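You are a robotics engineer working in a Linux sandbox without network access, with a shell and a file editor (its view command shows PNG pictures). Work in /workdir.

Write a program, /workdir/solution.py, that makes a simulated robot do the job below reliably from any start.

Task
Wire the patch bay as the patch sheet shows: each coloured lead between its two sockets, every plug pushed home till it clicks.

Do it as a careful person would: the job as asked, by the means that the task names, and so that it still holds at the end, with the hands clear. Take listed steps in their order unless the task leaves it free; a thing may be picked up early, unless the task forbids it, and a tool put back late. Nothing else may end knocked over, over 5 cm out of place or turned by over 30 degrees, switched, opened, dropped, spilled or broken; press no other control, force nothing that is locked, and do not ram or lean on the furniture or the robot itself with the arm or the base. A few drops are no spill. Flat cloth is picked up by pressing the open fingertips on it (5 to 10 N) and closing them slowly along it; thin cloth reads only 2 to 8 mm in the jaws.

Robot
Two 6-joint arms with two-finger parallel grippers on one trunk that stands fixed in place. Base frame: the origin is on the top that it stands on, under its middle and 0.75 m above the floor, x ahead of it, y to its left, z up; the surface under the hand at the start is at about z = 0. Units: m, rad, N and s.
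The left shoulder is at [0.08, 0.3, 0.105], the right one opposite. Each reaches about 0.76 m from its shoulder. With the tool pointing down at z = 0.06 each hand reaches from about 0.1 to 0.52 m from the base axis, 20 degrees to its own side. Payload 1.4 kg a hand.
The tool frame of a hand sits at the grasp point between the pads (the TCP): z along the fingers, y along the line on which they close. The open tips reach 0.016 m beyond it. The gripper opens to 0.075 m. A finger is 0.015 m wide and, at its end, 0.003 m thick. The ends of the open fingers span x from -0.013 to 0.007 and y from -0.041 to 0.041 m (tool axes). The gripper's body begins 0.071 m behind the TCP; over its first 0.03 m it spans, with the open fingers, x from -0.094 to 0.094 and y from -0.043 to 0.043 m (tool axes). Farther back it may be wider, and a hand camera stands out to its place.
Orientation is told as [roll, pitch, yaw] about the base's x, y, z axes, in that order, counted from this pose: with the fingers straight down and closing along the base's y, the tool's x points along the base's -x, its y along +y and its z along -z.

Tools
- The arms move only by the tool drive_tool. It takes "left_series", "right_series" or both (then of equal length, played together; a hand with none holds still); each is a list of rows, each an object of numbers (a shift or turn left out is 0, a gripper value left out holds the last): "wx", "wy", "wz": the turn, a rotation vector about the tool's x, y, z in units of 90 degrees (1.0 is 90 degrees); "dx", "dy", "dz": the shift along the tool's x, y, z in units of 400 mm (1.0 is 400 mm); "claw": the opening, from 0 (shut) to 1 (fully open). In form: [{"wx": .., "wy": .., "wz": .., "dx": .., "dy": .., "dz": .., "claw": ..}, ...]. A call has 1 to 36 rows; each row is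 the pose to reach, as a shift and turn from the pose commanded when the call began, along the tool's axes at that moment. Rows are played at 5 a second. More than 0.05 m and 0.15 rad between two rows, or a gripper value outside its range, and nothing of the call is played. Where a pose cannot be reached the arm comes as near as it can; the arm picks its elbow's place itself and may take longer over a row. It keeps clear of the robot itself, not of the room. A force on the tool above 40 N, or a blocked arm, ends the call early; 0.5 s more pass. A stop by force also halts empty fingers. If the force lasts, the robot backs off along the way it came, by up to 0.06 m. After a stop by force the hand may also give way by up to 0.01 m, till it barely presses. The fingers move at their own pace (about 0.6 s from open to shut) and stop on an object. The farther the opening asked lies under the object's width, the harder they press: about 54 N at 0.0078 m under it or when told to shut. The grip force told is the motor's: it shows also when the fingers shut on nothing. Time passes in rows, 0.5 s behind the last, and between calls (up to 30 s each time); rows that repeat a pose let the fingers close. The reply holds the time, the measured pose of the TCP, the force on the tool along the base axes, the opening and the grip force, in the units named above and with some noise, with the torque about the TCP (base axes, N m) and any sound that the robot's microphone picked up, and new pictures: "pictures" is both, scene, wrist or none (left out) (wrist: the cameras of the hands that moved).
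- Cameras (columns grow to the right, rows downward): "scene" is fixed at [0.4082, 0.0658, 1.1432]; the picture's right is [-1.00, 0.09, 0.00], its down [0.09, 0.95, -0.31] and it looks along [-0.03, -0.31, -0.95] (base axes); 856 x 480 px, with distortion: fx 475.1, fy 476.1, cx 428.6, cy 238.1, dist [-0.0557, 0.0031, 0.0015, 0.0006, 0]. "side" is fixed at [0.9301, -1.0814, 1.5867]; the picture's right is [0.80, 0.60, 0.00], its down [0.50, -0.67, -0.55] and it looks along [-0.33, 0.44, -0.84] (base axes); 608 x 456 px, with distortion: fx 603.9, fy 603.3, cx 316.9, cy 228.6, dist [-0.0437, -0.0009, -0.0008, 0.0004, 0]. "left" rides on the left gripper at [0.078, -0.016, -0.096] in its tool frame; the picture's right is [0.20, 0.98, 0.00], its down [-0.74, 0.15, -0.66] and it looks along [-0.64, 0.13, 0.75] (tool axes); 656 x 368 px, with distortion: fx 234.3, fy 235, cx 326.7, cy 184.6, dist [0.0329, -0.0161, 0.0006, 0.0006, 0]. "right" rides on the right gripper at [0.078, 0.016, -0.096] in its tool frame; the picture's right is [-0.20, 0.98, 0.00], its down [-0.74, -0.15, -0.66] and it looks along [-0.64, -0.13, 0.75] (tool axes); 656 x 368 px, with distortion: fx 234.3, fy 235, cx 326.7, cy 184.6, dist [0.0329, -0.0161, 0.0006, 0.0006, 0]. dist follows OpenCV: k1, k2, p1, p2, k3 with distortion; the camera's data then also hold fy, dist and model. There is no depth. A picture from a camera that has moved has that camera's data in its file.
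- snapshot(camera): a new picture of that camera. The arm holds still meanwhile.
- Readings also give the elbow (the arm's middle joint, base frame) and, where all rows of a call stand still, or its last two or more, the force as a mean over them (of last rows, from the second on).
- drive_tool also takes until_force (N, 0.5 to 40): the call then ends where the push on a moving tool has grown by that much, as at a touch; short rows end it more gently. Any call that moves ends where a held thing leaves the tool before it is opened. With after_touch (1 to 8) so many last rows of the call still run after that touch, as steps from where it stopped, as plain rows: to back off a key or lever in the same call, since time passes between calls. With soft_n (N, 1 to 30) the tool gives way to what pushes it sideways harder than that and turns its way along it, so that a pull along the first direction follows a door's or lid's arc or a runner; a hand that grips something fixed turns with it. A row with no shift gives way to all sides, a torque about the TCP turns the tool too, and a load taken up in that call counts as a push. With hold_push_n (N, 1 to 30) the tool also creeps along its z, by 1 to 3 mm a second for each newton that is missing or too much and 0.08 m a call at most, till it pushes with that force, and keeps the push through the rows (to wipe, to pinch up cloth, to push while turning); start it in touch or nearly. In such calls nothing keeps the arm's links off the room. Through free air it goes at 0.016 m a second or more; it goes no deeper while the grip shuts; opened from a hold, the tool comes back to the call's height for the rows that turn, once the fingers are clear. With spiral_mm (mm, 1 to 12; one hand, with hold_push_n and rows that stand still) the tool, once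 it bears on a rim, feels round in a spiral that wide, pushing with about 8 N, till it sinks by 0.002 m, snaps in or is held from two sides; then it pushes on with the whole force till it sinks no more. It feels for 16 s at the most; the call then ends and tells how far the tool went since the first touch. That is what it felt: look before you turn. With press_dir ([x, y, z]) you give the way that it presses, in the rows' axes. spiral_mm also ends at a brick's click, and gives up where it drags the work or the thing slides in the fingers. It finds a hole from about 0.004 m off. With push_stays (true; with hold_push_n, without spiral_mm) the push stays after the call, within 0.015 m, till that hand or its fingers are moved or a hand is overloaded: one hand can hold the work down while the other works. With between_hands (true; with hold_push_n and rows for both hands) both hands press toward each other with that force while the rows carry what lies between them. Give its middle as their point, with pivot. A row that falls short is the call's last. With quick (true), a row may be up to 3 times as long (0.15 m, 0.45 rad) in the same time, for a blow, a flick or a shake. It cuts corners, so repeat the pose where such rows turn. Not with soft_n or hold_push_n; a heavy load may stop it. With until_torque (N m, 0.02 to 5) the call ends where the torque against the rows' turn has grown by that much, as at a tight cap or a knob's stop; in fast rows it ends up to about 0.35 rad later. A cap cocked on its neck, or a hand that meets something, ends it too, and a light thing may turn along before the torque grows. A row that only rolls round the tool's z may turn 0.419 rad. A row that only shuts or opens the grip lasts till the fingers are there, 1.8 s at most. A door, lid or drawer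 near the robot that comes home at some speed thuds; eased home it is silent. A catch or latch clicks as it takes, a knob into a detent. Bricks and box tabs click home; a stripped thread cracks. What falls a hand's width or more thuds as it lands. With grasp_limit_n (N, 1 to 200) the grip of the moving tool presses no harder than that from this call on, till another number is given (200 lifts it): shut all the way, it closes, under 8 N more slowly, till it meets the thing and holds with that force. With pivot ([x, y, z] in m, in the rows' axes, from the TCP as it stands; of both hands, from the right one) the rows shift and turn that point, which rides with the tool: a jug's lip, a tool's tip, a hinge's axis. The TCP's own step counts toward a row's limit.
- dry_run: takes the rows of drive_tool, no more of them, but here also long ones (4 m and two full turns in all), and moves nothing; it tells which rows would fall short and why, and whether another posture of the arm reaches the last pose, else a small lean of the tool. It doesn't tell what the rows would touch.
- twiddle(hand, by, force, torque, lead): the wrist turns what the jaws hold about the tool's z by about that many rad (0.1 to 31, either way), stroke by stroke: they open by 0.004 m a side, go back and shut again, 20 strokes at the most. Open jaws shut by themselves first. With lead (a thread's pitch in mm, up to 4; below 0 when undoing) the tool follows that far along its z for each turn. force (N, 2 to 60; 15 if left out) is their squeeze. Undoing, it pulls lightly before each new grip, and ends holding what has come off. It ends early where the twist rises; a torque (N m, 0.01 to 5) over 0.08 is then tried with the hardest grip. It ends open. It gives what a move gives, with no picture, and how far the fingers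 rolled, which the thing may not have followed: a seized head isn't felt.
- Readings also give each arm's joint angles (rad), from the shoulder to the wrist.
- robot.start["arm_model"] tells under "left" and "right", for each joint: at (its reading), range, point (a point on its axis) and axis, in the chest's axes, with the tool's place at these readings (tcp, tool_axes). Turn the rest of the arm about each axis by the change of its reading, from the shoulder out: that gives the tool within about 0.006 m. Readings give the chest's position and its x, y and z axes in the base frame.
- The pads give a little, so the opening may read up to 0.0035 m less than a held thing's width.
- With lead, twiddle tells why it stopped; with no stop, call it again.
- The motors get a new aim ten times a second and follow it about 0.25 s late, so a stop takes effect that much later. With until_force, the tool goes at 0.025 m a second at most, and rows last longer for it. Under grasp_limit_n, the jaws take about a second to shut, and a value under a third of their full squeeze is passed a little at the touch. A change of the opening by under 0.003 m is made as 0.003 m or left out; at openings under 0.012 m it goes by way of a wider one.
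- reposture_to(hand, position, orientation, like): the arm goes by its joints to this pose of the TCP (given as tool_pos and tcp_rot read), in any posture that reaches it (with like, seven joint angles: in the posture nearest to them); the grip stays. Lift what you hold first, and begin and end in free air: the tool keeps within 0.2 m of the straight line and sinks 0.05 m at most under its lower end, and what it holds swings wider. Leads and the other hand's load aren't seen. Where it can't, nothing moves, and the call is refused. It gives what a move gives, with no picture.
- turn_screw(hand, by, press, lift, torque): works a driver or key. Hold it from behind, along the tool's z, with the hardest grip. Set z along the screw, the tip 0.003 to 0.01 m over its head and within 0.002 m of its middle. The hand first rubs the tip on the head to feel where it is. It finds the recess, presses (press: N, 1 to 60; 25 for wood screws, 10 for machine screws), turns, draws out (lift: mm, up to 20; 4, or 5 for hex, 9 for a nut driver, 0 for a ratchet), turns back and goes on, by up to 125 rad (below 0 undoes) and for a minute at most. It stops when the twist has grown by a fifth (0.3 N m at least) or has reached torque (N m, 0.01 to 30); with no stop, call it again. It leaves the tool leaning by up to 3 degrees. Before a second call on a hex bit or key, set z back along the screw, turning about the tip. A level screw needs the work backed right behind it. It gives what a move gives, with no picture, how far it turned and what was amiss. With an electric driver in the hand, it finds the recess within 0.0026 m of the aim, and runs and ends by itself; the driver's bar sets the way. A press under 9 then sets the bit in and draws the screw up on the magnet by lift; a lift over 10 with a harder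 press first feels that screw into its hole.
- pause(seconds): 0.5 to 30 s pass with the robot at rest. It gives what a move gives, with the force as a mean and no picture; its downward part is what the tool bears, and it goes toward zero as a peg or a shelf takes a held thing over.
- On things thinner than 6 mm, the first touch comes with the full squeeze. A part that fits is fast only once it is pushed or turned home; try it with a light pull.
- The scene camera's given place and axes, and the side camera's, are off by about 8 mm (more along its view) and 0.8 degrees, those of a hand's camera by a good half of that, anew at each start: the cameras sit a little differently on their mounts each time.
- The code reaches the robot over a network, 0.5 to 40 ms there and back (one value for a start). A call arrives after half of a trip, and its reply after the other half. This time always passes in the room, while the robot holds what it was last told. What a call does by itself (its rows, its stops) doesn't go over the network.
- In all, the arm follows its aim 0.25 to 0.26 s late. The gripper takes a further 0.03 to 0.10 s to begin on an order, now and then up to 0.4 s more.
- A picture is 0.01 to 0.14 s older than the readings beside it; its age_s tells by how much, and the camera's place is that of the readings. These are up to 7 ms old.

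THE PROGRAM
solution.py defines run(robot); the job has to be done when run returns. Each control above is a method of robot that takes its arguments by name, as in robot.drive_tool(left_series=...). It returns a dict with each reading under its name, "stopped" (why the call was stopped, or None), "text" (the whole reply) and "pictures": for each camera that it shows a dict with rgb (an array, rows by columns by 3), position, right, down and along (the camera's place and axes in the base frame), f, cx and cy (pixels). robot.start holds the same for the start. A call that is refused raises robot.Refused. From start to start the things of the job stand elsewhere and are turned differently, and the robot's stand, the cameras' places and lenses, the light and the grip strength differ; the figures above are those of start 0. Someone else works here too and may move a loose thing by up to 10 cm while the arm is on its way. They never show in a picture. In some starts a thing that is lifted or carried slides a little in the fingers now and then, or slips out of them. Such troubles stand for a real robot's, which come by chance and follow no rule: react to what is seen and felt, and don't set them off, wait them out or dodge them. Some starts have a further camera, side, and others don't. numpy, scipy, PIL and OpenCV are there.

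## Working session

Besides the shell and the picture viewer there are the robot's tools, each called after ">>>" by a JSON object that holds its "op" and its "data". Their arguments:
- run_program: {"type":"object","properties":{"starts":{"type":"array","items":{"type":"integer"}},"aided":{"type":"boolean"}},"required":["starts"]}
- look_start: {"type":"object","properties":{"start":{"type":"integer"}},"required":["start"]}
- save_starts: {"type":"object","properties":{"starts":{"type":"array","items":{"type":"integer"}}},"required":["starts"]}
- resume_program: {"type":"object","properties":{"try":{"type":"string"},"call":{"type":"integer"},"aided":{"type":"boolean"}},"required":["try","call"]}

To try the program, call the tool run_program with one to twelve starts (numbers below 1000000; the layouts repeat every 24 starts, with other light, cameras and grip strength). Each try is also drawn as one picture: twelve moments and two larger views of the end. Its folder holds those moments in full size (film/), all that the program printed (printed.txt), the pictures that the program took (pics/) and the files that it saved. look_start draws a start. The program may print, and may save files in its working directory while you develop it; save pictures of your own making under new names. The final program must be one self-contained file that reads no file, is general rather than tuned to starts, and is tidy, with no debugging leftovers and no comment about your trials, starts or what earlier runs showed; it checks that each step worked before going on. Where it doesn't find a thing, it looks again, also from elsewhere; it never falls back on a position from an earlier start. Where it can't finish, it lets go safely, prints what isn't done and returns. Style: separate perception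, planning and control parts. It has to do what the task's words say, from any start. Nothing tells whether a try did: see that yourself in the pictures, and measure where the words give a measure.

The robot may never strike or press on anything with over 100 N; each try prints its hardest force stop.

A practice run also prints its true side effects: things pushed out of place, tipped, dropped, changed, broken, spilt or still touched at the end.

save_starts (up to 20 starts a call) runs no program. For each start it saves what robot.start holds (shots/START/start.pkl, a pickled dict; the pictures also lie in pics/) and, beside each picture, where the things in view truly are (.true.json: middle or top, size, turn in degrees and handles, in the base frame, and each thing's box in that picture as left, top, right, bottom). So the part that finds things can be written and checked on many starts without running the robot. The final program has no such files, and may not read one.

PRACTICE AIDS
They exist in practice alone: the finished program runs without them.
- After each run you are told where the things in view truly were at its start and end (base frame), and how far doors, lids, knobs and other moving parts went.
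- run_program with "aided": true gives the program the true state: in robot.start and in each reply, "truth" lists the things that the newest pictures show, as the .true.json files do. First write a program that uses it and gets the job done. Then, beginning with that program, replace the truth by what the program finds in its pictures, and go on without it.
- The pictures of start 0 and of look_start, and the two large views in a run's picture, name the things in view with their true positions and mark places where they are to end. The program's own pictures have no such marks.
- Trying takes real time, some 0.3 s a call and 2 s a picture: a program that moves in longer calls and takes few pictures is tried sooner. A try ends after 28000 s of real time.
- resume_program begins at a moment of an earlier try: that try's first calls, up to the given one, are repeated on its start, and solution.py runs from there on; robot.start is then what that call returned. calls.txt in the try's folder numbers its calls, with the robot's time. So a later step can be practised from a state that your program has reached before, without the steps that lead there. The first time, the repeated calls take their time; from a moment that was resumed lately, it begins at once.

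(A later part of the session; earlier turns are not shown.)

```bash
cd /workdir; cat src/70_hand.py src/75_scout.py src/80_picker.py
```

```text
# =============================================================================
# Control: one hand
# =============================================================================

class Trouble(Exception):
    """A step did not work out."""


class Slipped(Trouble):
    """The plug is no longer in the fingers."""


def interpolate(start, goals, step, angle_step):
    """Poses that lead from the start through the goals in steps no longer than given."""
    poses = []
    for goal in goals:
        distance, angle = start.gap_to(goal)
        count = max(1, int(np.ceil(max(distance / step, angle / angle_step))))
        swing = rotvec_of(start.R.T @ goal.R)
        poses += [Pose(start.p + part * (goal.p - start.p), start.R @ turn(part * swing))
                  for part in np.arange(1, count + 1) / count]
        start = goal
    return poses


def calmed(path, rows=4):
    """The path averaged over one swing of a hanging plug, so that it leaves the plug still."""
    path = path[:1] * (rows - 2) + path + path[-1:] * (rows - 1)
    parts = [Pose.stack(path[i:i + rows]) for i in range(len(path) - rows + 1)]
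    return [Pose(part.p.mean(axis=0), Rotation.from_matrix(part.R).mean().as_matrix()) for part in parts]


class Hand:
    """Drives one arm. Goals are true poses of the tool; the arm model turns them into commands."""

    MOST_ROWS = 36

    def __init__(self, robot, side):
        self.robot, self.side = robot, side
        self.arm = Arm(robot.start, side)
        self.reply = robot.start
        self.command = self.reading
        self.heard = ""

    def read(self, name):
        return self.reply[f"{self.side}_{name}"]

    @property
    def angles(self):
        return np.array(self.read("joint angles"))[JOINTS]

    @property
    def reading(self):
        return Pose(self.read("tool_pos"), Rotation.from_euler("xyz", self.read("tcp_rot")).as_matrix() @ FINGERS_DOWN)

    @property
    def pose(self):
        """Where the tool truly is."""
        return self.arm.correction(self.angles) @ self.reading

    @property
    def aim(self):
        """Where the tool would truly come to rest in free air."""
        return self.arm.correction(self.angles) @ self.command

    @property
    def width(self):
        return self.read("width")

    def move(self, *goals, step=0.04, angle_step=0.13, rest=0, claw=None, calm=False, **options):
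        """Go through the goals, then rest for some rows. Tells whether no stop came between."""
        path = interpolate(self.aim, goals, step, angle_step) if goals else []
        path = calmed([self.aim] + path) if calm else path
        readings = list(self.arm.reading_for(Pose.stack(path))) if path else []
        readings = interpolate(self.command, readings, 0.048, 0.145) if path else [self.command]
        readings += readings[-1:] * rest
        pictures = options.pop("pictures", "none")
        while readings:
            part, readings = readings[:self.MOST_ROWS], readings[self.MOST_ROWS:]
            if not self.play(part, claw, pictures="none" if readings else pictures, **options):
                return False
        return True

    def play(self, readings, claw, **options):
        rows = []
        for reading in readings:
            own = self.command.inverse() @ reading
            values = np.concatenate([own.p / 0.4, rotvec_of(own.R) / (np.pi / 2)])
            rows.append(dict(zip(("dx", "dy", "dz", "wx", "wy", "wz"), values.tolist())))
            if claw is not None:
                rows[-1]["claw"] = float(claw)
        self.reply = self.robot.drive_tool(**{f"{self.side}_series": rows}, **options)
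        self.heard += str(self.reply.get("heard") or "")
        short = re.search(r"row (\d+): .*?short by ([\d.]+) m and ([\d.]+) rad", self.reply["text"])
        whole = not self.reply["stopped"] and not short
        if whole:
            self.command = readings[-1]
        elif not self.reply["stopped"]:
            before, row = ([self.command] + readings)[int(short[1]) - 1:int(short[1]) + 1]
            line = Pose.stack([before] + interpolate(before, [row], 0.0005, 0.002))
            distance, angle = line.gap_to(row)
            self.command = line[np.argmin(abs(distance - float(short[2])) + 0.1 * abs(angle - float(short[3])))]
        else:
            line = Pose.stack(interpolate(self.command, readings, 0.0003, 0.01))
            distance, angle = line.gap_to(self.reading)
            self.command = line[np.argmin(distance + 0.05 * angle)]
        return whole

    def look(self, *goals, **options):
        """Go through the goals and take a picture at rest."""
        self.move(*goals, **{"rest": 1, **options}, pictures="wrist")
        if self.side not in self.reply["pictures"]:
            self.move(pictures="wrist")
        return self.view()

    def view(self):
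        """The hand camera's picture of the last move, with the camera's true pose."""
        view = View(self.reply["pictures"][self.side])
        view.told, view.angles = view.pose, self.angles
        view.pose = self.arm.true_camera(view.angles, view.told)
        view.tool = view.reckoned = self.pose
        return view


# =============================================================================
# Control: getting about and looking round
# =============================================================================

TRAVEL_HEIGHT = 0.26


def travel(hand, room, goal, **options):
    """Go to the goal with an empty hand: straight if that is clear, else high above everything."""
    start = hand.aim
    line = Pose.stack([start] + interpolate(start, [goal], 0.02, 0.1))
    gaps = room.clearance(line, 0.04, ARCH_TOP - BAY_HEIGHT)
    way = []
    if gaps.min() < np.clip(min(gaps[0], gaps[-1]) - 0.002, 0.0, 0.015) or start.gap_to(goal)[1] > 2.0:
        for pose in (start, goal):
            heading, tilt = stance_of(pose)
            place = pose.to_world(PAD)
            place = np.array([np.clip(place[0], room.bay.p[0] - 0.02, room.bay.p[0] + 0.06), place[1], TRAVEL_HEIGHT])
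            way.append(tool_at(PAD, place, heading, 25.0 if abs(heading) < 100 else 0.0))
        first, last = (stance_of(pose)[0] for pose in way)
        if abs(first - last) > 90:
            way.insert(1, tool_at(PAD, (way[0].p + way[1].p) / 2, (first + last) / 2, 20.0))
    return hand.move(*way, goal, **options)


class Scout:
    """Finds the bay, the sheet and the leads, and calibrates the arm on the way."""

    # Places of the tool (from the bay's middle, on the table), headings, tilts and rolls.
    BAY_LOOKS = ((0.02, 0.0, 0.14, 0, 5, 0), (0.02, -0.07, 0.11, 40, 5, 0), (-0.01, -0.05, 0.09, 0, 20, 15),
                 (-0.01, 0.05, 0.09, 0, 20, -15), (0.02, 0.07, 0.11, -40, 5, 0), (0.03, 0.0, 0.11, 60, 10, 0),
                 (0.03, 0.0, 0.11, -60, 10, 0), (0.0, 0.0, 0.11, 0, 10, 0))

    def __init__(self, robot, hand):
        self.robot, self.hand = robot, hand
        self.scene_fix = Pose(np.zeros(3))

    def scene(self):
        view = View(self.robot.snapshot(camera="scene")["pictures"]["scene"])
        view.pose = self.scene_fix @ view.pose
        return view

    def find_bay(self):
        """The bay's pose in the scene camera's picture, with the hand moved aside if it hides it."""
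        hand, shoulder = self.hand, self.hand.arm.points[0]
        guess = Pose([0.3, shoulder[1], BAY_HEIGHT])
        for aside in (None, 0.3, -0.25):
            if aside is not None:
                hand.move(Pose([0.33, shoulder[1] + aside, 0.2], attitude(0, 15)))
            bay, score = find_plate(self.scene(), guess, 0.25, range(-30, 31, 3))
            if score > 0.45:
                return bay
        raise Trouble("the patch bay was not found")

    def calibrate(self, seen):
        """Look at the sockets from several sides. Gives the bay's true pose."""
        hand, calibration = self.hand, Calibration(self.hand.arm, seen)
        for x, y, z, heading, tilt, roll in self.BAY_LOOKS:
            if len(calibration.sightings) == 5:
                break
            view = hand.look(Pose(calibration.bay.p * [1, 1, 0] + [x, y, z], attitude(heading, tilt, roll)), claw=1)
            sighting = survey_sockets(view, calibration.bay)
            if sighting:
                calibration.add(view, *sighting)
                calibration.fit()
        if len(calibration.sightings) < 3:
            raise Trouble("the sockets could not be made out")
        self.scene_fix = calibration.bay @ seen.inverse()
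        return calibration.bay

    def read_sheet(self, bay):
        """The pose of the sheet's stand, and the two sockets of each colour."""
        hand, place = self.hand, bay.p * [1, 1, 0]
        hand.move(Pose(place + [0.01, 0.3, 0.16], attitude(45, 20)))
        fits, stand = np.zeros((len(SOCKETS), len(HUES) + 1)), None
        for look in (None, (0.07, -0.1, 0.25, -112, 25), (0.07, -0.2, 0.23, -125, 25), (0.09, -0.27, 0.25, -135, 20)):
            if look:
                hand.move(Pose(place + [0.05, 0.0, 0.25], attitude(-45, 20)))
            view = hand.look(Pose(place + look[:3], attitude(*look[3:]))) if look else self.scene()
            card = survey_card(view, place + [-0.1, -0.1, 0.0])
            if card:
                stand, fits = stand or card[0], fits + card[1]
                if wiring_of(fits):
                    return stand, wiring_of(fits)
        raise Trouble("the patch sheet could not be read")

    def spot_leads(self, room, colours):
        """For each colour, the places where the scene camera seems to see its plugs on the table."""
        view = self.scene()
        room.blank_out(view)
        return {colour: [plug.at(GRIP_PLACE) for plug in lying_plugs(view, colour, room.bay.p[:2] + [0, 0.06], (0.19, 0.55))
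                         if plug.score > 0.7] for colour in colours}

    def find_lead(self, room, planner, colour):
        """The plugs of a lead that lies on the table, from close by."""
        hints = self.spot_leads(room, [colour])[colour][:2]
        if len(hints) == 2 and norm(hints[0] - hints[1]) < 0.12:
            hints = [np.mean(hints, axis=0)]
        sweep = [room.bay.p * [1, 1, 0] + [x, y, 0] for x, y in
                 ((-0.08, 0.2), (-0.07, 0.4), (0.05, 0.42), (0.05, 0.22), (0.04, -0.22), (0.07, -0.36), (-0.06, -0.22), (-0.1, 0.0))]
        for target in hints + sweep:
            for _ in range(3):
                plugs = self.look_for_plugs(room, planner, colour, target)
                if not plugs:
                    break
                before, target = target, np.mean([plug.at(GRIP_PLACE) for plug in plugs], axis=0)
                if norm(target - before) < (0.06 if len(plugs) == 2 else 0.015):
                    return plugs
            if plugs:
                return plugs
        raise Trouble(f"the {colour} lead was not found on the table")

    def look_for_plugs(self, room, planner, colour, target):
        pose = planner.viewpoint(target, 0.11, heading_of(target - room.shoulder) / 3)
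        if pose is None:
            return []
        travel(self.hand, room, pose, claw=1)
        view = self.hand.look(rest=0)
        room.blank_out(view)
        plugs = lying_plugs(view, colour, target[:2], (0.14, 0.18))
        return [plug for plug in plugs[:2] if plug.score > max(0.7, 0.75 * plugs[0].score)] if plugs and plugs[0].score > 0.8 else []


# =============================================================================
# Control: taking a lead off the table
# =============================================================================

NARROW, AJAR, WIDE = 0.33, 0.38, 0.42
CARRY_HEIGHT = 0.335


def holds_barrel(hand):
    return 0.011 < hand.width < 0.0148


def side_of(plug, other):
    """1 if the other plug lies to the left, seen from this one's tip along its cable; else -1."""
    return 1 if (other.at(BOOT_END) - plug.middle) @ np.cross(plug.axis, UP) > 0 else -1


class Picker:
    """Takes one plug of a lead and lifts it upright, with the other one hanging beside it."""

    def __init__(self, hand, room, scout):
        self.hand, self.room, self.scout = hand, room, scout
        self.planner = TablePlanner(hand.arm, room)

    def take(self, colour, side, others):
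        """Lift the plug that has its partner on the given side. Gives that plug in the tool's frame."""
        hand, plugs, misses = self.hand, None, 0
        for _ in range(10):
            if not plugs:
                plugs = self.scout.find_lead(self.room, self.planner, colour)
                sides = [side_of(*plugs), side_of(*plugs[::-1])] if len(plugs) == 2 else [side]
                wanted = sides.index(side) if side in sides else 0
            shunned = 1 - wanted if misses % 3 < 2 else wanted
            choice = self.planner.grasp(plugs, [150 * (i == shunned) for i in range(len(plugs))])
            if choice is None:
                raise Trouble(f"the {colour} lead lies out of reach")
            right_one, plugs = choice[0] is plugs[wanted], None
            held = self.pinch(colour, *choice)
            if held is None:
                misses += 1
                continue
            raising = right_one and 48 < upright_tilt(held) < 60.5 and self.planner.raising(hand.pose, held, side)
            if raising:
                return self.lift(colour, held, raising)
            dragged = self.drag(held, side if right_one else -side, others, 0.02 if right_one else 0.09)
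            if right_one and dragged:
                plugs, wanted = [dragged], 0
            else:
                misses += right_one
                self.rise()
        raise Trouble(f"the {colour} lead could not be picked up")

    def pinch(self, colour, plug, heading, tilt):
        """Close the fingers on a lying plug. Gives it in the tool's frame, or None."""
        hand, planner = self.hand, self.planner
        for _ in range(3):
            place = plug.at(GRIP_PLACE)
            if norm(hand.aim.to_world(PAD) - place) > 0.05:
                travel(hand, self.room, planner.steepest(place + 0.06 * UP, heading, tilt), claw=AJAR)
            view = hand.look(planner.steepest(place + 0.022 * UP, heading, tilt), step=0.02, claw=AJAR)
            seen = [other for other in lying_plugs(view, colour, place[:2], (0.025, 0.025))
                    if other.score > 0.6 and other.axis @ plug.axis > 0.7 and norm(other.at(GRIP_PLACE) - place) < 0.035]
            choice = seen and planner.grasp(seen[:1], [0])
            if not choice:
                self.rise()
                return None
            turned = abs(wrapped(choice[1] - heading))
            plug, heading, tilt = choice
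            if norm(plug.at(GRIP_PLACE) - place) < 0.015 and turned < 15:
                break
        goal = on_table(plug.at(GRIP_PLACE), heading, tilt)
        settled = hand.aim.p - hand.pose.p
        hand.move(goal.shifted(0.012 * UP + settled * [1, 1, 0]), goal.shifted(-0.002 * UP + settled * [1, 1, 0]), step=0.008, rest=1)
        hand.move(claw=0, rest=2)
        if not holds_barrel(hand):
            hand.move(claw=AJAR, rest=1)
            self.rise()
            return None
        held = plug.moved(on_table(hand.pose.to_world(PAD), *stance_of(hand.pose)).inverse())
        return Plug(held.middle * [1, 0, 1], held.axis * [1, 0, 1])

    def rise(self):
        heading, tilt = stance_of(self.hand.aim)
        place = self.hand.aim.to_world(PAD) * [1, 1, 0]
        self.hand.move(*(self.planner.steepest(place + height * UP, heading, tilt) for height in (0.03, 0.07)), step=0.025)

    def drag(self, held, side, others, least):
        """Drag the held plug toward a stage and let go. Gives where it lies then, or None."""
        hand = self.hand
        path = self.planner.drag(hand.pose, held.moved(hand.pose), side, others, least)
        if path:
            hand.move(*(pose.shifted(0.009 * UP) for pose in [hand.pose] + path), path[-1].shifted(0.002 * UP),
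                      step=0.015, angle_step=0.08)
        plug = held.moved(hand.pose) if path and holds_barrel(hand) else None
        hand.move(claw=AJAR, rest=1)
        return plug and Plug(plug.middle * [1, 1, 0] + BARREL_RADIUS * UP, plug.axis * [1, 1, 0])

    def lift(self, colour, held, raising):
        hand = self.hand
        view = hand.look(hand.pose.shifted(0.008 * UP), *raising, step=0.02, angle_step=0.1)
        if holds_barrel(hand):
            held = held_plug([view], colour, held, 0.004)
            hoist(hand, held)
        if not holds_barrel(hand):
            raise Slipped(f"the {colour} plug slipped from the fingers")
        return held


def hoist(hand, held):
    """Lift the held plug straight up, till its partner hangs clear above the other leads."""
    heading, _ = stance_of(hand.aim)
    place = hand.aim.to_world(held.tip) * [1, 1, 0] + CARRY_HEIGHT * UP
    hand.move(tool_at(held.tip, place, heading, upright_tilt(held)), step=0.035, calm=True)
```

```bash
cd /workdir; cat src/85_fitter.py src/90_job.py dev.py e21.py tr.py pv.py zp.py
```

```text
# =============================================================================
# Control: plugs and sockets
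# =============================================================================

class Fitter:
    """Sets held plugs into sockets, takes upright ones, and presses them home."""

    # Where to aim next after a miss: (ahead, left) of the hole as it is seen.
    PROBING = np.array([(0, 0), (2, 0), (-2, 0), (0, 1.8), (0, -1.8), (4, 0), (-4, 0), (2.5, 2.5), (-2.5, -2.5)]) / 1000

    def __init__(self, hand, room):
        self.hand, self.room = hand, room
        self.filled = {}
        self.home = set()

    def look(self, *goals, **options):
        """A picture whose pose is corrected by the empty sockets in it."""
        view = self.hand.look(*goals, **options)
        view.sockets, _ = fix_view(view, self.room.bay, [n for n in range(len(SOCKETS)) if n not in self.filled])
        return view

    def check_held(self, colour):
        if not holds_barrel(self.hand):
            raise Slipped(f"the {colour} plug slipped from the fingers")

    def upright(self, held, place, heading):
        return tool_at(held.tip, place, heading, upright_tilt(held))

    def land(self, colour, held, number, heading, side, spot):
        """Lower the lead till its free plug stands on the spot, and the held one is just over the socket.

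        Gives the held plug as it sits now, and the free plug if that stands.
        """
        hand, hole = self.hand, self.room.holes[number]
        above = spot - 0.003 * ahead(heading) - side * 0.054 * ahead(heading + 90)
        hand.move(self.upright(held, above * [1, 1, 0] + CARRY_HEIGHT * UP, heading), step=0.03, calm=True)
        self.check_held(colour)
        hand.move(self.upright(held, above + 0.05 * UP, heading), step=0.02, calm=True)
        view = self.look(self.upright(held, hole + 0.022 * UP, heading), self.upright(held, hole + 0.012 * UP, heading), step=0.012)
        self.check_held(colour)
        return held_plug([view], colour, held, 0.004), self.find_standing(view, colour, spot, 0.035, hole)

    def find_standing(self, view, colour, spot, reach, shun):
        """The plug that stands on the bay or in a socket within reach of the spot, other than that over shun."""
        plugs = standing_plugs([view], colour, spot * [1, 1, 0] + (BAY_HEIGHT - 0.004) * UP, (reach, reach, 0.005), 0.45)
        plugs = [plug for plug in plugs if plug.score > 0.8 and plug.lean < 28 and norm((plug.middle - shun)[:2]) > 0.018]
        return plugs[0] if plugs else None

    def seat(self, colour, held, number, heading):
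        """Set the held plug into the socket, as far as its first catch, and let go. Gives its depth."""
        hand, hole = self.hand, self.room.holes[number]
        for ahead_by, left_by in self.PROBING:
            target = hole + ahead_by * ahead(heading) + left_by * ahead(heading + 90)
            held, height = self.align(colour, held, target, heading)
            top, start = hand.aim, hand.pose.to_world(held.tip)[2]
            sunk = 0.003
            for force in (1.5, 2.0, 4.0, 6.0, 8.0):
                hand.move(hand.arm.braced(top.shifted(-(sunk + 0.005) * UP), held.tip, -force * UP), step=0.007, rest=1)
                sunk = start - hand.pose.to_world(held.tip)[2]
                depth = sunk - height
                if depth > 0.016 or force > 1.5 and depth < 0.004:
                    break
            self.check_held(colour)
            if depth > 0.007:
                self.filled[number] = colour
                hand.move(hand.pose, step=0.02)
                hand.move(claw=NARROW, rest=1)
                return depth
            hand.move(top.shifted(0.005 * UP), step=0.01)
        raise Trouble(f"the {colour} plug would not go into its socket")

    def align(self, colour, held, target, heading):
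        """Bring the held plug's tip just over the target. Gives the plug, and how high its tip is."""
        hand, views = self.hand, []
        goal = self.upright(held, target + 0.008 * UP, heading)
        for attempt in range(7):
            views.append(self.look(goal, step=0.008))
            self.check_held(colour)
            held = held_plug(views[-3:], colour, held, 0.003)
            plug = held.moved(views[-1].tool)
            error = target + 0.004 * UP - plug.tip
            if norm(error[:2]) < 0.0008 + 0.0002 * attempt and abs(error[2]) < 0.005 and plug.lean < 2.5 + attempt:
                break
            righting = np.cross(plug.axis, -UP) * (plug.lean > 1.5)
            goal = Pose.placing(held.tip, hand.aim.to_world(held.tip) + error, turn(righting) @ hand.aim.R)
        return held, plug.tip[2] - target[2]

    def grasp_pose(self, plug, heading):
        """The pose that takes an upright plug by its barrel from behind."""
        lean = np.degrees(np.arctan2(-plug.axis @ ahead(heading), -plug.axis[2]))
        aside = np.clip(np.arcsin(plug.axis @ ahead(heading + 90)), -0.17, 0.17)
        R = turn(aside * ahead(heading)) @ attitude(heading, np.clip(52 - lean, 38, 56))
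        return Pose.placing(PAD - [0, 0, 0.002], plug.at(-0.017), R)

    def take_upright(self, colour, plug, heading, find):
        """Take a plug that stands about as given; find(view) tells how it does. Gives it in the tool's frame, or None."""
        hand = self.hand
        behind = -0.03 * ahead(heading) + 0.01 * UP
        for _ in range(3):
            view = self.look(self.grasp_pose(plug, heading).shifted(behind), step=0.02, claw=WIDE)
            before, plug = plug, find(view)
            if plug is None:
                return None
            if norm(plug.at(-0.017) - before.at(-0.017)) < 0.012:
                break
        goal = self.grasp_pose(plug, heading).shifted(hand.pose.p - view.tool.p)
        hand.move(goal, step=0.012, rest=1)
        if norm(goal.p - hand.pose.p) > 0.004:
            hand.move(hand.aim.shifted(goal.p - hand.pose.p), step=0.01, rest=1)
        guess = plug.moved(hand.pose.shifted(view.tool.p - view.reckoned.p).inverse())
        view = hand.look(claw=0, rest=2)
        if holds_barrel(hand):
            return held_plug([view], colour, Plug(guess.middle, guess.axis * [1, 0, 1]), 0.004)
        hand.move(claw=WIDE, rest=1)
        self.back_off()
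        return None

    def back_off(self):
        heading, _ = stance_of(self.hand.aim)
        self.hand.move(self.hand.aim.shifted(-0.026 * ahead(heading) + 0.01 * UP), step=0.02)

    def draw_out(self, colour, held):
        """Lift the held plug till its tip is clear of the bay's top."""
        hand, start = self.hand, self.hand.pose
        goal = start.shifted((BAY_HEIGHT + 0.014 - start.to_world(held.tip)[2]) * UP)
        for force in (0.0, 6.0, 12.0):
            hand.move(hand.arm.braced(goal, held.tip, force * UP), step=0.012)
            self.check_held(colour)
            if hand.pose.to_world(held.tip)[2] > BAY_HEIGHT + 0.003:
                return
        raise Trouble(f"the {colour} plug would not come out")

    def press(self, number, depth, heading, tilt):
        """Take the plug in a socket lightly by its boot and push it home on its shoulder. Tells whether it clicked."""
        hand, hole = self.hand, self.room.holes[number]
        place = hole + (TIP - depth + 0.0345) * UP
        goal = tool_at(FINGERTIP, place, heading, tilt)
        view = self.look(goal, step=0.012, angle_step=0.1, claw=NARROW)
        for _ in range(2):
            error = place - view.tool.to_world(FINGERTIP)
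            if norm(error) < 0.0016:
                break
            view = self.look(hand.aim.shifted(error))
        for _ in range(3):
            hand.move(claw=0, rest=2, grasp_limit_n=6)
            if hand.width < 0.0108:
                break
            hand.move(claw=NARROW, rest=1, grasp_limit_n=200)
            hand.move(hand.aim.shifted(0.006 * UP), rest=1)
        top, hand.heard = hand.pose, ""
        for force in (6, 14, 19, 24):
            sunk = top.p[2] - hand.pose.p[2]
            hand.move(hand.arm.braced(top.shifted(-(sunk + 0.004) * UP), FINGERTIP, -force * UP), step=0.012, rest=1)
            if "snap" in hand.heard:
                self.home.add(number)
                break
        hand.move(hand.pose, step=0.02)
        hand.move(claw=NARROW, rest=1, grasp_limit_n=200)
        return number in self.home

    def come_from_above(self, number, heading, tilt):
        """Bring the open fingers down just beyond a socket, from where its plug can be reached backward."""
        place = self.room.holes[number] + 0.03 * ahead(heading) + 0.058 * UP
        travel(self.hand, self.room, tool_at(FINGERTIP, place + 0.1 * UP, heading, tilt + 5), claw=AJAR)
        self.hand.move(tool_at(FINGERTIP, place, heading, tilt), step=0.025)

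    def leave(self, step=(0, 0, 0)):
        """Rise out of the cables."""
        heading, tilt = stance_of(self.hand.aim)
        start = self.hand.aim.shifted(np.array(step) + 0.015 * UP)
        self.hand.move(start, tool_at(PAD, start.to_world(PAD) * [1, 1, 0] + 0.23 * UP, heading, max(tilt, 18)), step=0.025)


# =============================================================================
# The job
# =============================================================================

class Job:
    """Surveys the scene, plans the wiring and carries it out step by step."""

    def __init__(self, robot):
        self.robot = robot
        self.hand = Hand(robot, "right")
        self.scout = Scout(robot, self.hand)

    def survey(self):
        hand, scout = self.hand, self.scout
        idle = Hand(self.robot, "left")
        idle.move(Pose(idle.pose.p + [-0.05, 0.11, 0.09], attitude(0, 10)))
        hand.move(Pose([max(hand.pose.p[0], 0.31), hand.pose.p[1], 0.14], attitude(0, 5)))
        bay = scout.calibrate(scout.find_bay())
        stand, self.wiring = scout.read_sheet(bay)
        self.room = Room(bay, stand, hand.arm.points[0])
        self.picker = Picker(hand, self.room, scout)
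        self.fitter = Fitter(hand, self.room)

    def bring(self, step):
        """Take a lead from the table and set both its plugs into sockets."""
        fitter, colour, hole = self.fitter, step.colour, self.room.holes[step.anchor]
        held = self.picker.take(colour, step.side, [])
        for attempt in range(5):
            held, free = fitter.land(colour, held, step.anchor, step.heading, step.side, step.spot)
            if free is None:
                hoist(self.hand, held)
                continue
            anchor_depth = fitter.seat(colour, held, step.anchor, step.heading)
            fitter.back_off()
            held = fitter.take_upright(colour, free, step.heading, lambda view: fitter.find_standing(view, colour, free.tip, 0.02, hole))
            if held is not None:
                break
            held = self.unplug(colour, step.anchor, anchor_depth, step.heading)
            hoist(self.hand, held)
        else:
            raise Trouble(f"the {colour} lead would not stand on the bay")
        self.finish(step, held)
        fitter.come_from_above(step.anchor, 0.0, 5.0)
        fitter.press(step.anchor, anchor_depth, 0.0, 5.0)
        fitter.leave([0.03, 0, 0])

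    def unplug(self, colour, number, depth, heading):
        fitter, hole = self.fitter, self.room.holes[number]
        for _ in range(2):
            held = fitter.take_upright(colour, Plug.through(hole - depth * UP, TIP, -UP), heading,
                                       lambda view: seated_plug([view], colour, hole))
            if held is not None:
                fitter.draw_out(colour, held)
                del fitter.filled[number]
                return held
        raise Trouble(f"the {colour} plug could not be taken out of its socket")

    def finish(self, step, held):
        """Carry the lead's second plug to its socket, and press it home if it is to stay there."""
        fitter, hole = self.fitter, self.room.holes[step.target]
        fitter.draw_out(step.colour, held)
        self.hand.move(fitter.upright(held, hole + 0.015 * UP, step.target_heading), step=0.015, angle_step=0.1)
        depth = fitter.seat(step.colour, held, step.target, step.target_heading)
        if step.target in self.wiring[step.colour]:
            fitter.press(step.target, depth, step.target_heading / 2, 15.0)
        else:
            self.hand.move(tool_at(FINGERTIP, hole + 0.058 * UP, step.target_heading / 2, 15.0), step=0.012, angle_step=0.1)
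        fitter.leave(-0.02 * ahead(step.target_heading))

    def shift(self, step):
        """Move a plug from the socket where it was parked to another."""
        place = self.room.holes[step.anchor] - 0.045 * ahead(step.heading) + 0.17 * UP
        travel(self.hand, self.room, tool_at(PAD, place, step.heading, 45.0), claw=WIDE)
        self.finish(step, self.unplug(step.colour, step.anchor, 0.017, step.heading))


# ---- development harness (not part of the final program)
import pickle, time, os, copy, glob, traceback, io
from collections import namedtuple
np.set_printoptions(precision=4,suppress=True,linewidth=170)
KEYS=('clock','left_','right_','chest ')
def extra(r): return ' | '.join(l for l in r['text'].split('\n') if not l.startswith(KEYS) and 'joints allow' not in l)
STACK=[];CALL=[0];TRUTH=[[]];JOB=[None];NOTES=[]
def say(*a):
    with open('trace.txt','a') as f: print(*a,file=f)
def note(*a):
    s=' '.join(str(x) for x in a);NOTES.append(s);say('##',s)
def mm(v,d=0): return '['+' '.join(f'{x*1000:.{d}f}' for x in v)+']'
def taxis(t):
    y=np.radians(t['yaw']);k=np.radians(t['tilt'])
    return np.array([-np.sin(y)*np.sin(k),np.cos(y)*np.sin(k),-np.cos(k)])
def tplugs(col): return [Plug(t['centre'],taxis(t)) for t in TRUTH[0] if t['name']==col+' jack plug']
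def ypr(R):
    a=Rotation.from_matrix(R@FINGERS_DOWN).as_euler('ZYX',degrees=True);return f'{a[0]:.0f}/{-a[1]:.0f}/{a[2]:.0f}'
def record(r,**k):
    d={a:b for a,b in r.items() if a!='pictures'};d['pictures']={n:{a:(b if a!='rgb' else cv2.imencode('.png',b)[1]) for a,b in p.items()} for n,p in r.get('pictures',{}).items()}
    d.update(k,call=CALL[0],tag='.'.join(STACK))
    with open('log.pkl','ab') as f: pickle.dump(d,f)
    if r.get('truth') and r.get('pictures'): TRUTH[0]=r['truth']
class Wrap:
    def __init__(s,robot): s.r=robot;s.start=robot.start;s.Refused=robot.Refused
    def drive_tool(s,**k):
        r=s.r.drive_tool(**k);CALL[0]+=1;return r
    def dry_run(s,**k):
        r=s.r.dry_run(**k);CALL[0]+=1;return r
    def snapshot(s,**k):
        r=s.r.snapshot(**k);CALL[0]+=1;record(r);say(CALL[0],'snapshot',k);return r
_play=Hand.play
def play(self,readings,claw,**o):
    ok=_play(self,readings,claw,**o);r=self.reply;a=self.arm
    record(r,side=self.side,cal=(a.offsets,a.mount,a.shift),filled=dict(JOB[0].fitter.filled) if hasattr(JOB[0],'fitter') else {})
    P=self.pose;x=extra(r)
    say(f"{CALL[0]} {'.'.join(STACK[-2:])} t={r['clock']:.0f} p={mm(P.to_world(PAD))} {ypr(P.R)} e={mm(self.reading.p-self.command.p)} w={self.width*1000:.1f} {x[:220]}")
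    if r['stopped'] or 'short by' in x or r.get('heard') not in (None,'','snap'): note(CALL[0],'.'.join(STACK[-1:]),re.sub(r'right hand out of reach.*?can: ','',x)[:90])
    return ok
Hand.play=play
def short(x):
    if isinstance(x,Plug): return f'P({mm(x.middle,1)} {x.axis.round(2)} {x.score:.2f})'.replace('  ',' ')
    if isinstance(x,(tuple,list)): return '('+', '.join(short(y) for y in x)+')'
    if isinstance(x,float): return f'{x:.4f}'
    if isinstance(x,Pose): return f'{mm(x.p,1)}'
    return str(x)[:60]
def traced(cls,name):
    f=getattr(cls,name)
    def g(*a,**k):
        STACK.append(name)
        try:
            r=f(*a,**k)
            if r is not None or name in('pinch','take_upright','find_standing'): say('   <',name,short(r))
            return r
        finally: STACK.pop()
    setattr(cls,name,g)
for cls in (Scout,Picker,Fitter,Job):
    for name,f in list(vars(cls).items()):
        if callable(f) and not name.startswith('_') and name not in ('look','upright','check_held','grasp_pose','scene','spot_leads','look_for_plugs'): traced(cls,name)
def versus(p,col):
    T=tplugs(col)
    if not T: return ''
    t=min(T,key=lambda t:norm(t.middle-p.middle));d=max((t.axis,t.axis*[-1,-1,1]),key=lambda d:d@p.axis)
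    return f'err {mm(p.middle-t.middle,1)} tip {mm(p.tip-t.middle-TIP*d,1)} {np.degrees(np.arccos(min(1,d@p.axis))):.0f}deg'
def truths(col): return ' T:'+' '.join(f'{mm(t.middle)}/{t.lean:.0f}' for t in tplugs(col)) if tplugs(col) else ''
def spy(name):
    f=globals()[name]
    def g(v,col,*a,**k):
        r=f(v,col,*a,**k);P=r if isinstance(r,list) else [r]
        if name=='held_plug':
            w=r.moved(v[-1].tool);say(f'     held th={upright_tilt(r):.0f} {mm(r.middle,1)} {r.score:.2f} tip {mm(w.tip,1)} lean {w.lean:.1f}',versus(w,col),'n',len(getattr(v[-1],'sockets',[])),'fix',mm(v[-1].tool.p-v[-1].reckoned.p,1),truths(col))
        else: say('    ',name,col,*[f'{mm(p.middle)}/{p.lean:.0f} {p.score:.2f} {versus(p,col)};' for p in P[:2]],truths(col))
        return r
    globals()[name]=g
for n in ('held_plug','lying_plugs','standing_plugs','seated_plug'): spy(n)
class Pk(pickle.Pickler):
    def persistent_id(s,o):
        if isinstance(o,Wrap): return 'robot'
        if isinstance(o,dict) and 'pictures' in o: return 'reply'
        if isinstance(o,type) and o.__module__==Job.__module__: return 'c'+o.__name__
def checkpoint(job,i):
    r=job.hand.reply;b=io.BytesIO();Pk(b).dump((job,i));open(f'ck_{CALL[0]:04d}_{r["clock"]:.1f}_{r["right_tool_pos"][0]:.4f}_{r["right_tool_pos"][1]:.4f}.pkl','wb').write(b.getvalue());say('CHECKPOINT',i,'call',CALL[0])
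def restore(robot):
    r=robot.start;F=glob.glob('/workdir/runs/*/ck_*.pkl')
    def d(f):
        c,x,y=map(float,os.path.basename(f)[:-4].split('_')[2:]);return abs(c-r['clock'])/100+abs(x-r['right_tool_pos'][0])+abs(y-r['right_tool_pos'][1])
    f=min(F,key=d);print('resume',f[14:],round(d(f),4));CALL[0]=int(os.path.basename(f).split('_')[1])
    class U(pickle.Unpickler):
        def persistent_load(s,k): return robot if k=='robot' else r if k=='reply' else globals()[k[1:]]
    return U(open(f,'rb')).load()
def run(robot):
    robot=Wrap(robot);t=time.process_time()
    try: main(robot)
    except Trouble as e: note('TROUBLE',CALL[0],e)
    except Exception: note(traceback.format_exc()[-600:])
    print(' ; '.join(NOTES)[-900:]);print('cpu',round(time.process_time()-t))
Step=namedtuple('Step','colour anchor heading side spot target target_heading')
def mk(room,colour,a,h,side,t,th):
    if side==0: return Step(colour,a,h,0,None,t,th)
    spot=room.bay.to_own(room.holes[a]+0.008*ahead(h)+side*0.055*ahead(h+90));spot[:2]=np.clip(spot[:2],-BAY_HALF+0.018,BAY_HALF-0.018)
    return Step(colour,a,h,side,room.bay.to_world(spot),t,th)
PLAN=[('white',10,5.,1,5,-15.),('blue',6,-15.,1,1,-35.),('yellow',7,-50.,-1,0,-45.),('orange',9,-5.,-1,3,-15.),('blue',1,-25.,0,2,-35.),('purple',11,-50.,-1,4,-35.)]
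def main(robot):
    if robot.start['clock']>0: job,i=restore(robot);JOB[0]=job
    else:
        job=JOB[0]=Job(robot);record(robot.start);job.survey();i=0
        say('bay',mm(job.room.bay.p,1),'sheet corner',mm(job.room.stand.to_world([0,0.17,0])),job.wiring)
    for i in range(i,LAST):
        job.hand.move();checkpoint(job,i);s=mk(job.room,*PLAN[i])
        (job.bring if s.side else job.shift)(s);note(s.colour,'home',sorted(job.fitter.home),f"t={job.hand.reply['clock']:.0f}")
    job.hand.move();checkpoint(job,LAST)
LAST=2
import sys,re
t=open('/workdir/runs/'+sys.argv[1]+'/trace.txt').read().split('\n');a,b=int(sys.argv[2]),int(sys.argv[3]);keep=sys.argv[4] if len(sys.argv)>4 else '.'
n=0
for l in t:
    m=re.match(r'(\d+) ',l)
    if m: n=int(m[1])
    if a<=n<=b and not l.startswith('##') and re.search(keep,l):
        l=re.sub(r'right hand out of reach.*?can: row \d+ ','',l);l=re.sub(r' +',' ',l).replace('[ ','[').replace('(1 is at the shoulder)','');l=re.sub(r' t=\d+','',l)
        print(l[:210])
# pv.py run:call,call,... [run:call,...]  -> v/a.png, wrist pictures turned upright and brightened
from zp import *
ims=[];lab=[];crop='full' not in sys.argv
for a in sys.argv[1:]:
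    if ':' not in a: continue
    d,ks=a.split(':');L=load(d)
    for k in map(int,ks.split(',')):
        r=L[k];cam='right' if 'right' in r['pictures'] else list(r['pictures'])[0]
        im=pic(r,cam)['rgb'][...,::-1]
        if cam=='right':
            im=im[::-1,::-1]
            if crop: im=im[40:,150:550]
        ims.append((255*(im/255.)**0.6).astype(np.uint8));lab.append(f'{d[9:]}:{k}')
cv2.imwrite('v/a.png',mont(ims,min(len(ims),4 if crop else 2),1,lab))
import sys,pickle
from tl import *
from mont import mont
def load(d):
    L={}
    with open(f'/workdir/runs/{d}/log.pkl','rb') as f:
        while True:
            try: r=pickle.load(f)
            except EOFError: break
            L[r['call']]=r
    return L
def pic(r,cam='right'):
    p=dict(r['pictures'][cam]);p['rgb']=cv2.imdecode(p['rgb'],1);return p
def armof(L,k,arm0=None):
    arm=arm0 or Arm(L[0],'right');arm.offsets,arm.mount,arm.shift=L[k]['cal'];return arm
def wview(L,k,arm=None):
    arm=armof(L,k,arm);r=L[k];v=View(pic(r));v.told=v.pose;v.angles=np.array(r['right_joint angles'])[JOINTS]
    v.pose=arm.true_camera(v.angles,v.told);v.tool=v.reckoned=arm.correction(v.angles)@Pose(r['right_tool_pos'],Rotation.from_euler('xyz',r['right_tcp_rot']).as_matrix()@FINGERS_DOWN);return v
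def draw(v,P,im,s=1):
    for p in P:
        eye=v.pose.p-p.middle;n=unit(np.cross(p.axis,eye))
        for a,b,r in ((SHOULDER,SHAFT,BARREL_RADIUS),(SHAFT,TIP,SHAFT_RADIUS)):
            q=v.project(np.array([p.at(a)+r*n,p.at(b)+r*n,p.at(b)-r*n,p.at(a)-r*n]));cv2.polylines(im,[np.round(((q+0.5)*s-0.5)*16).astype(np.int32)],True,(0,255,0),1,cv2.LINE_AA,4)
```

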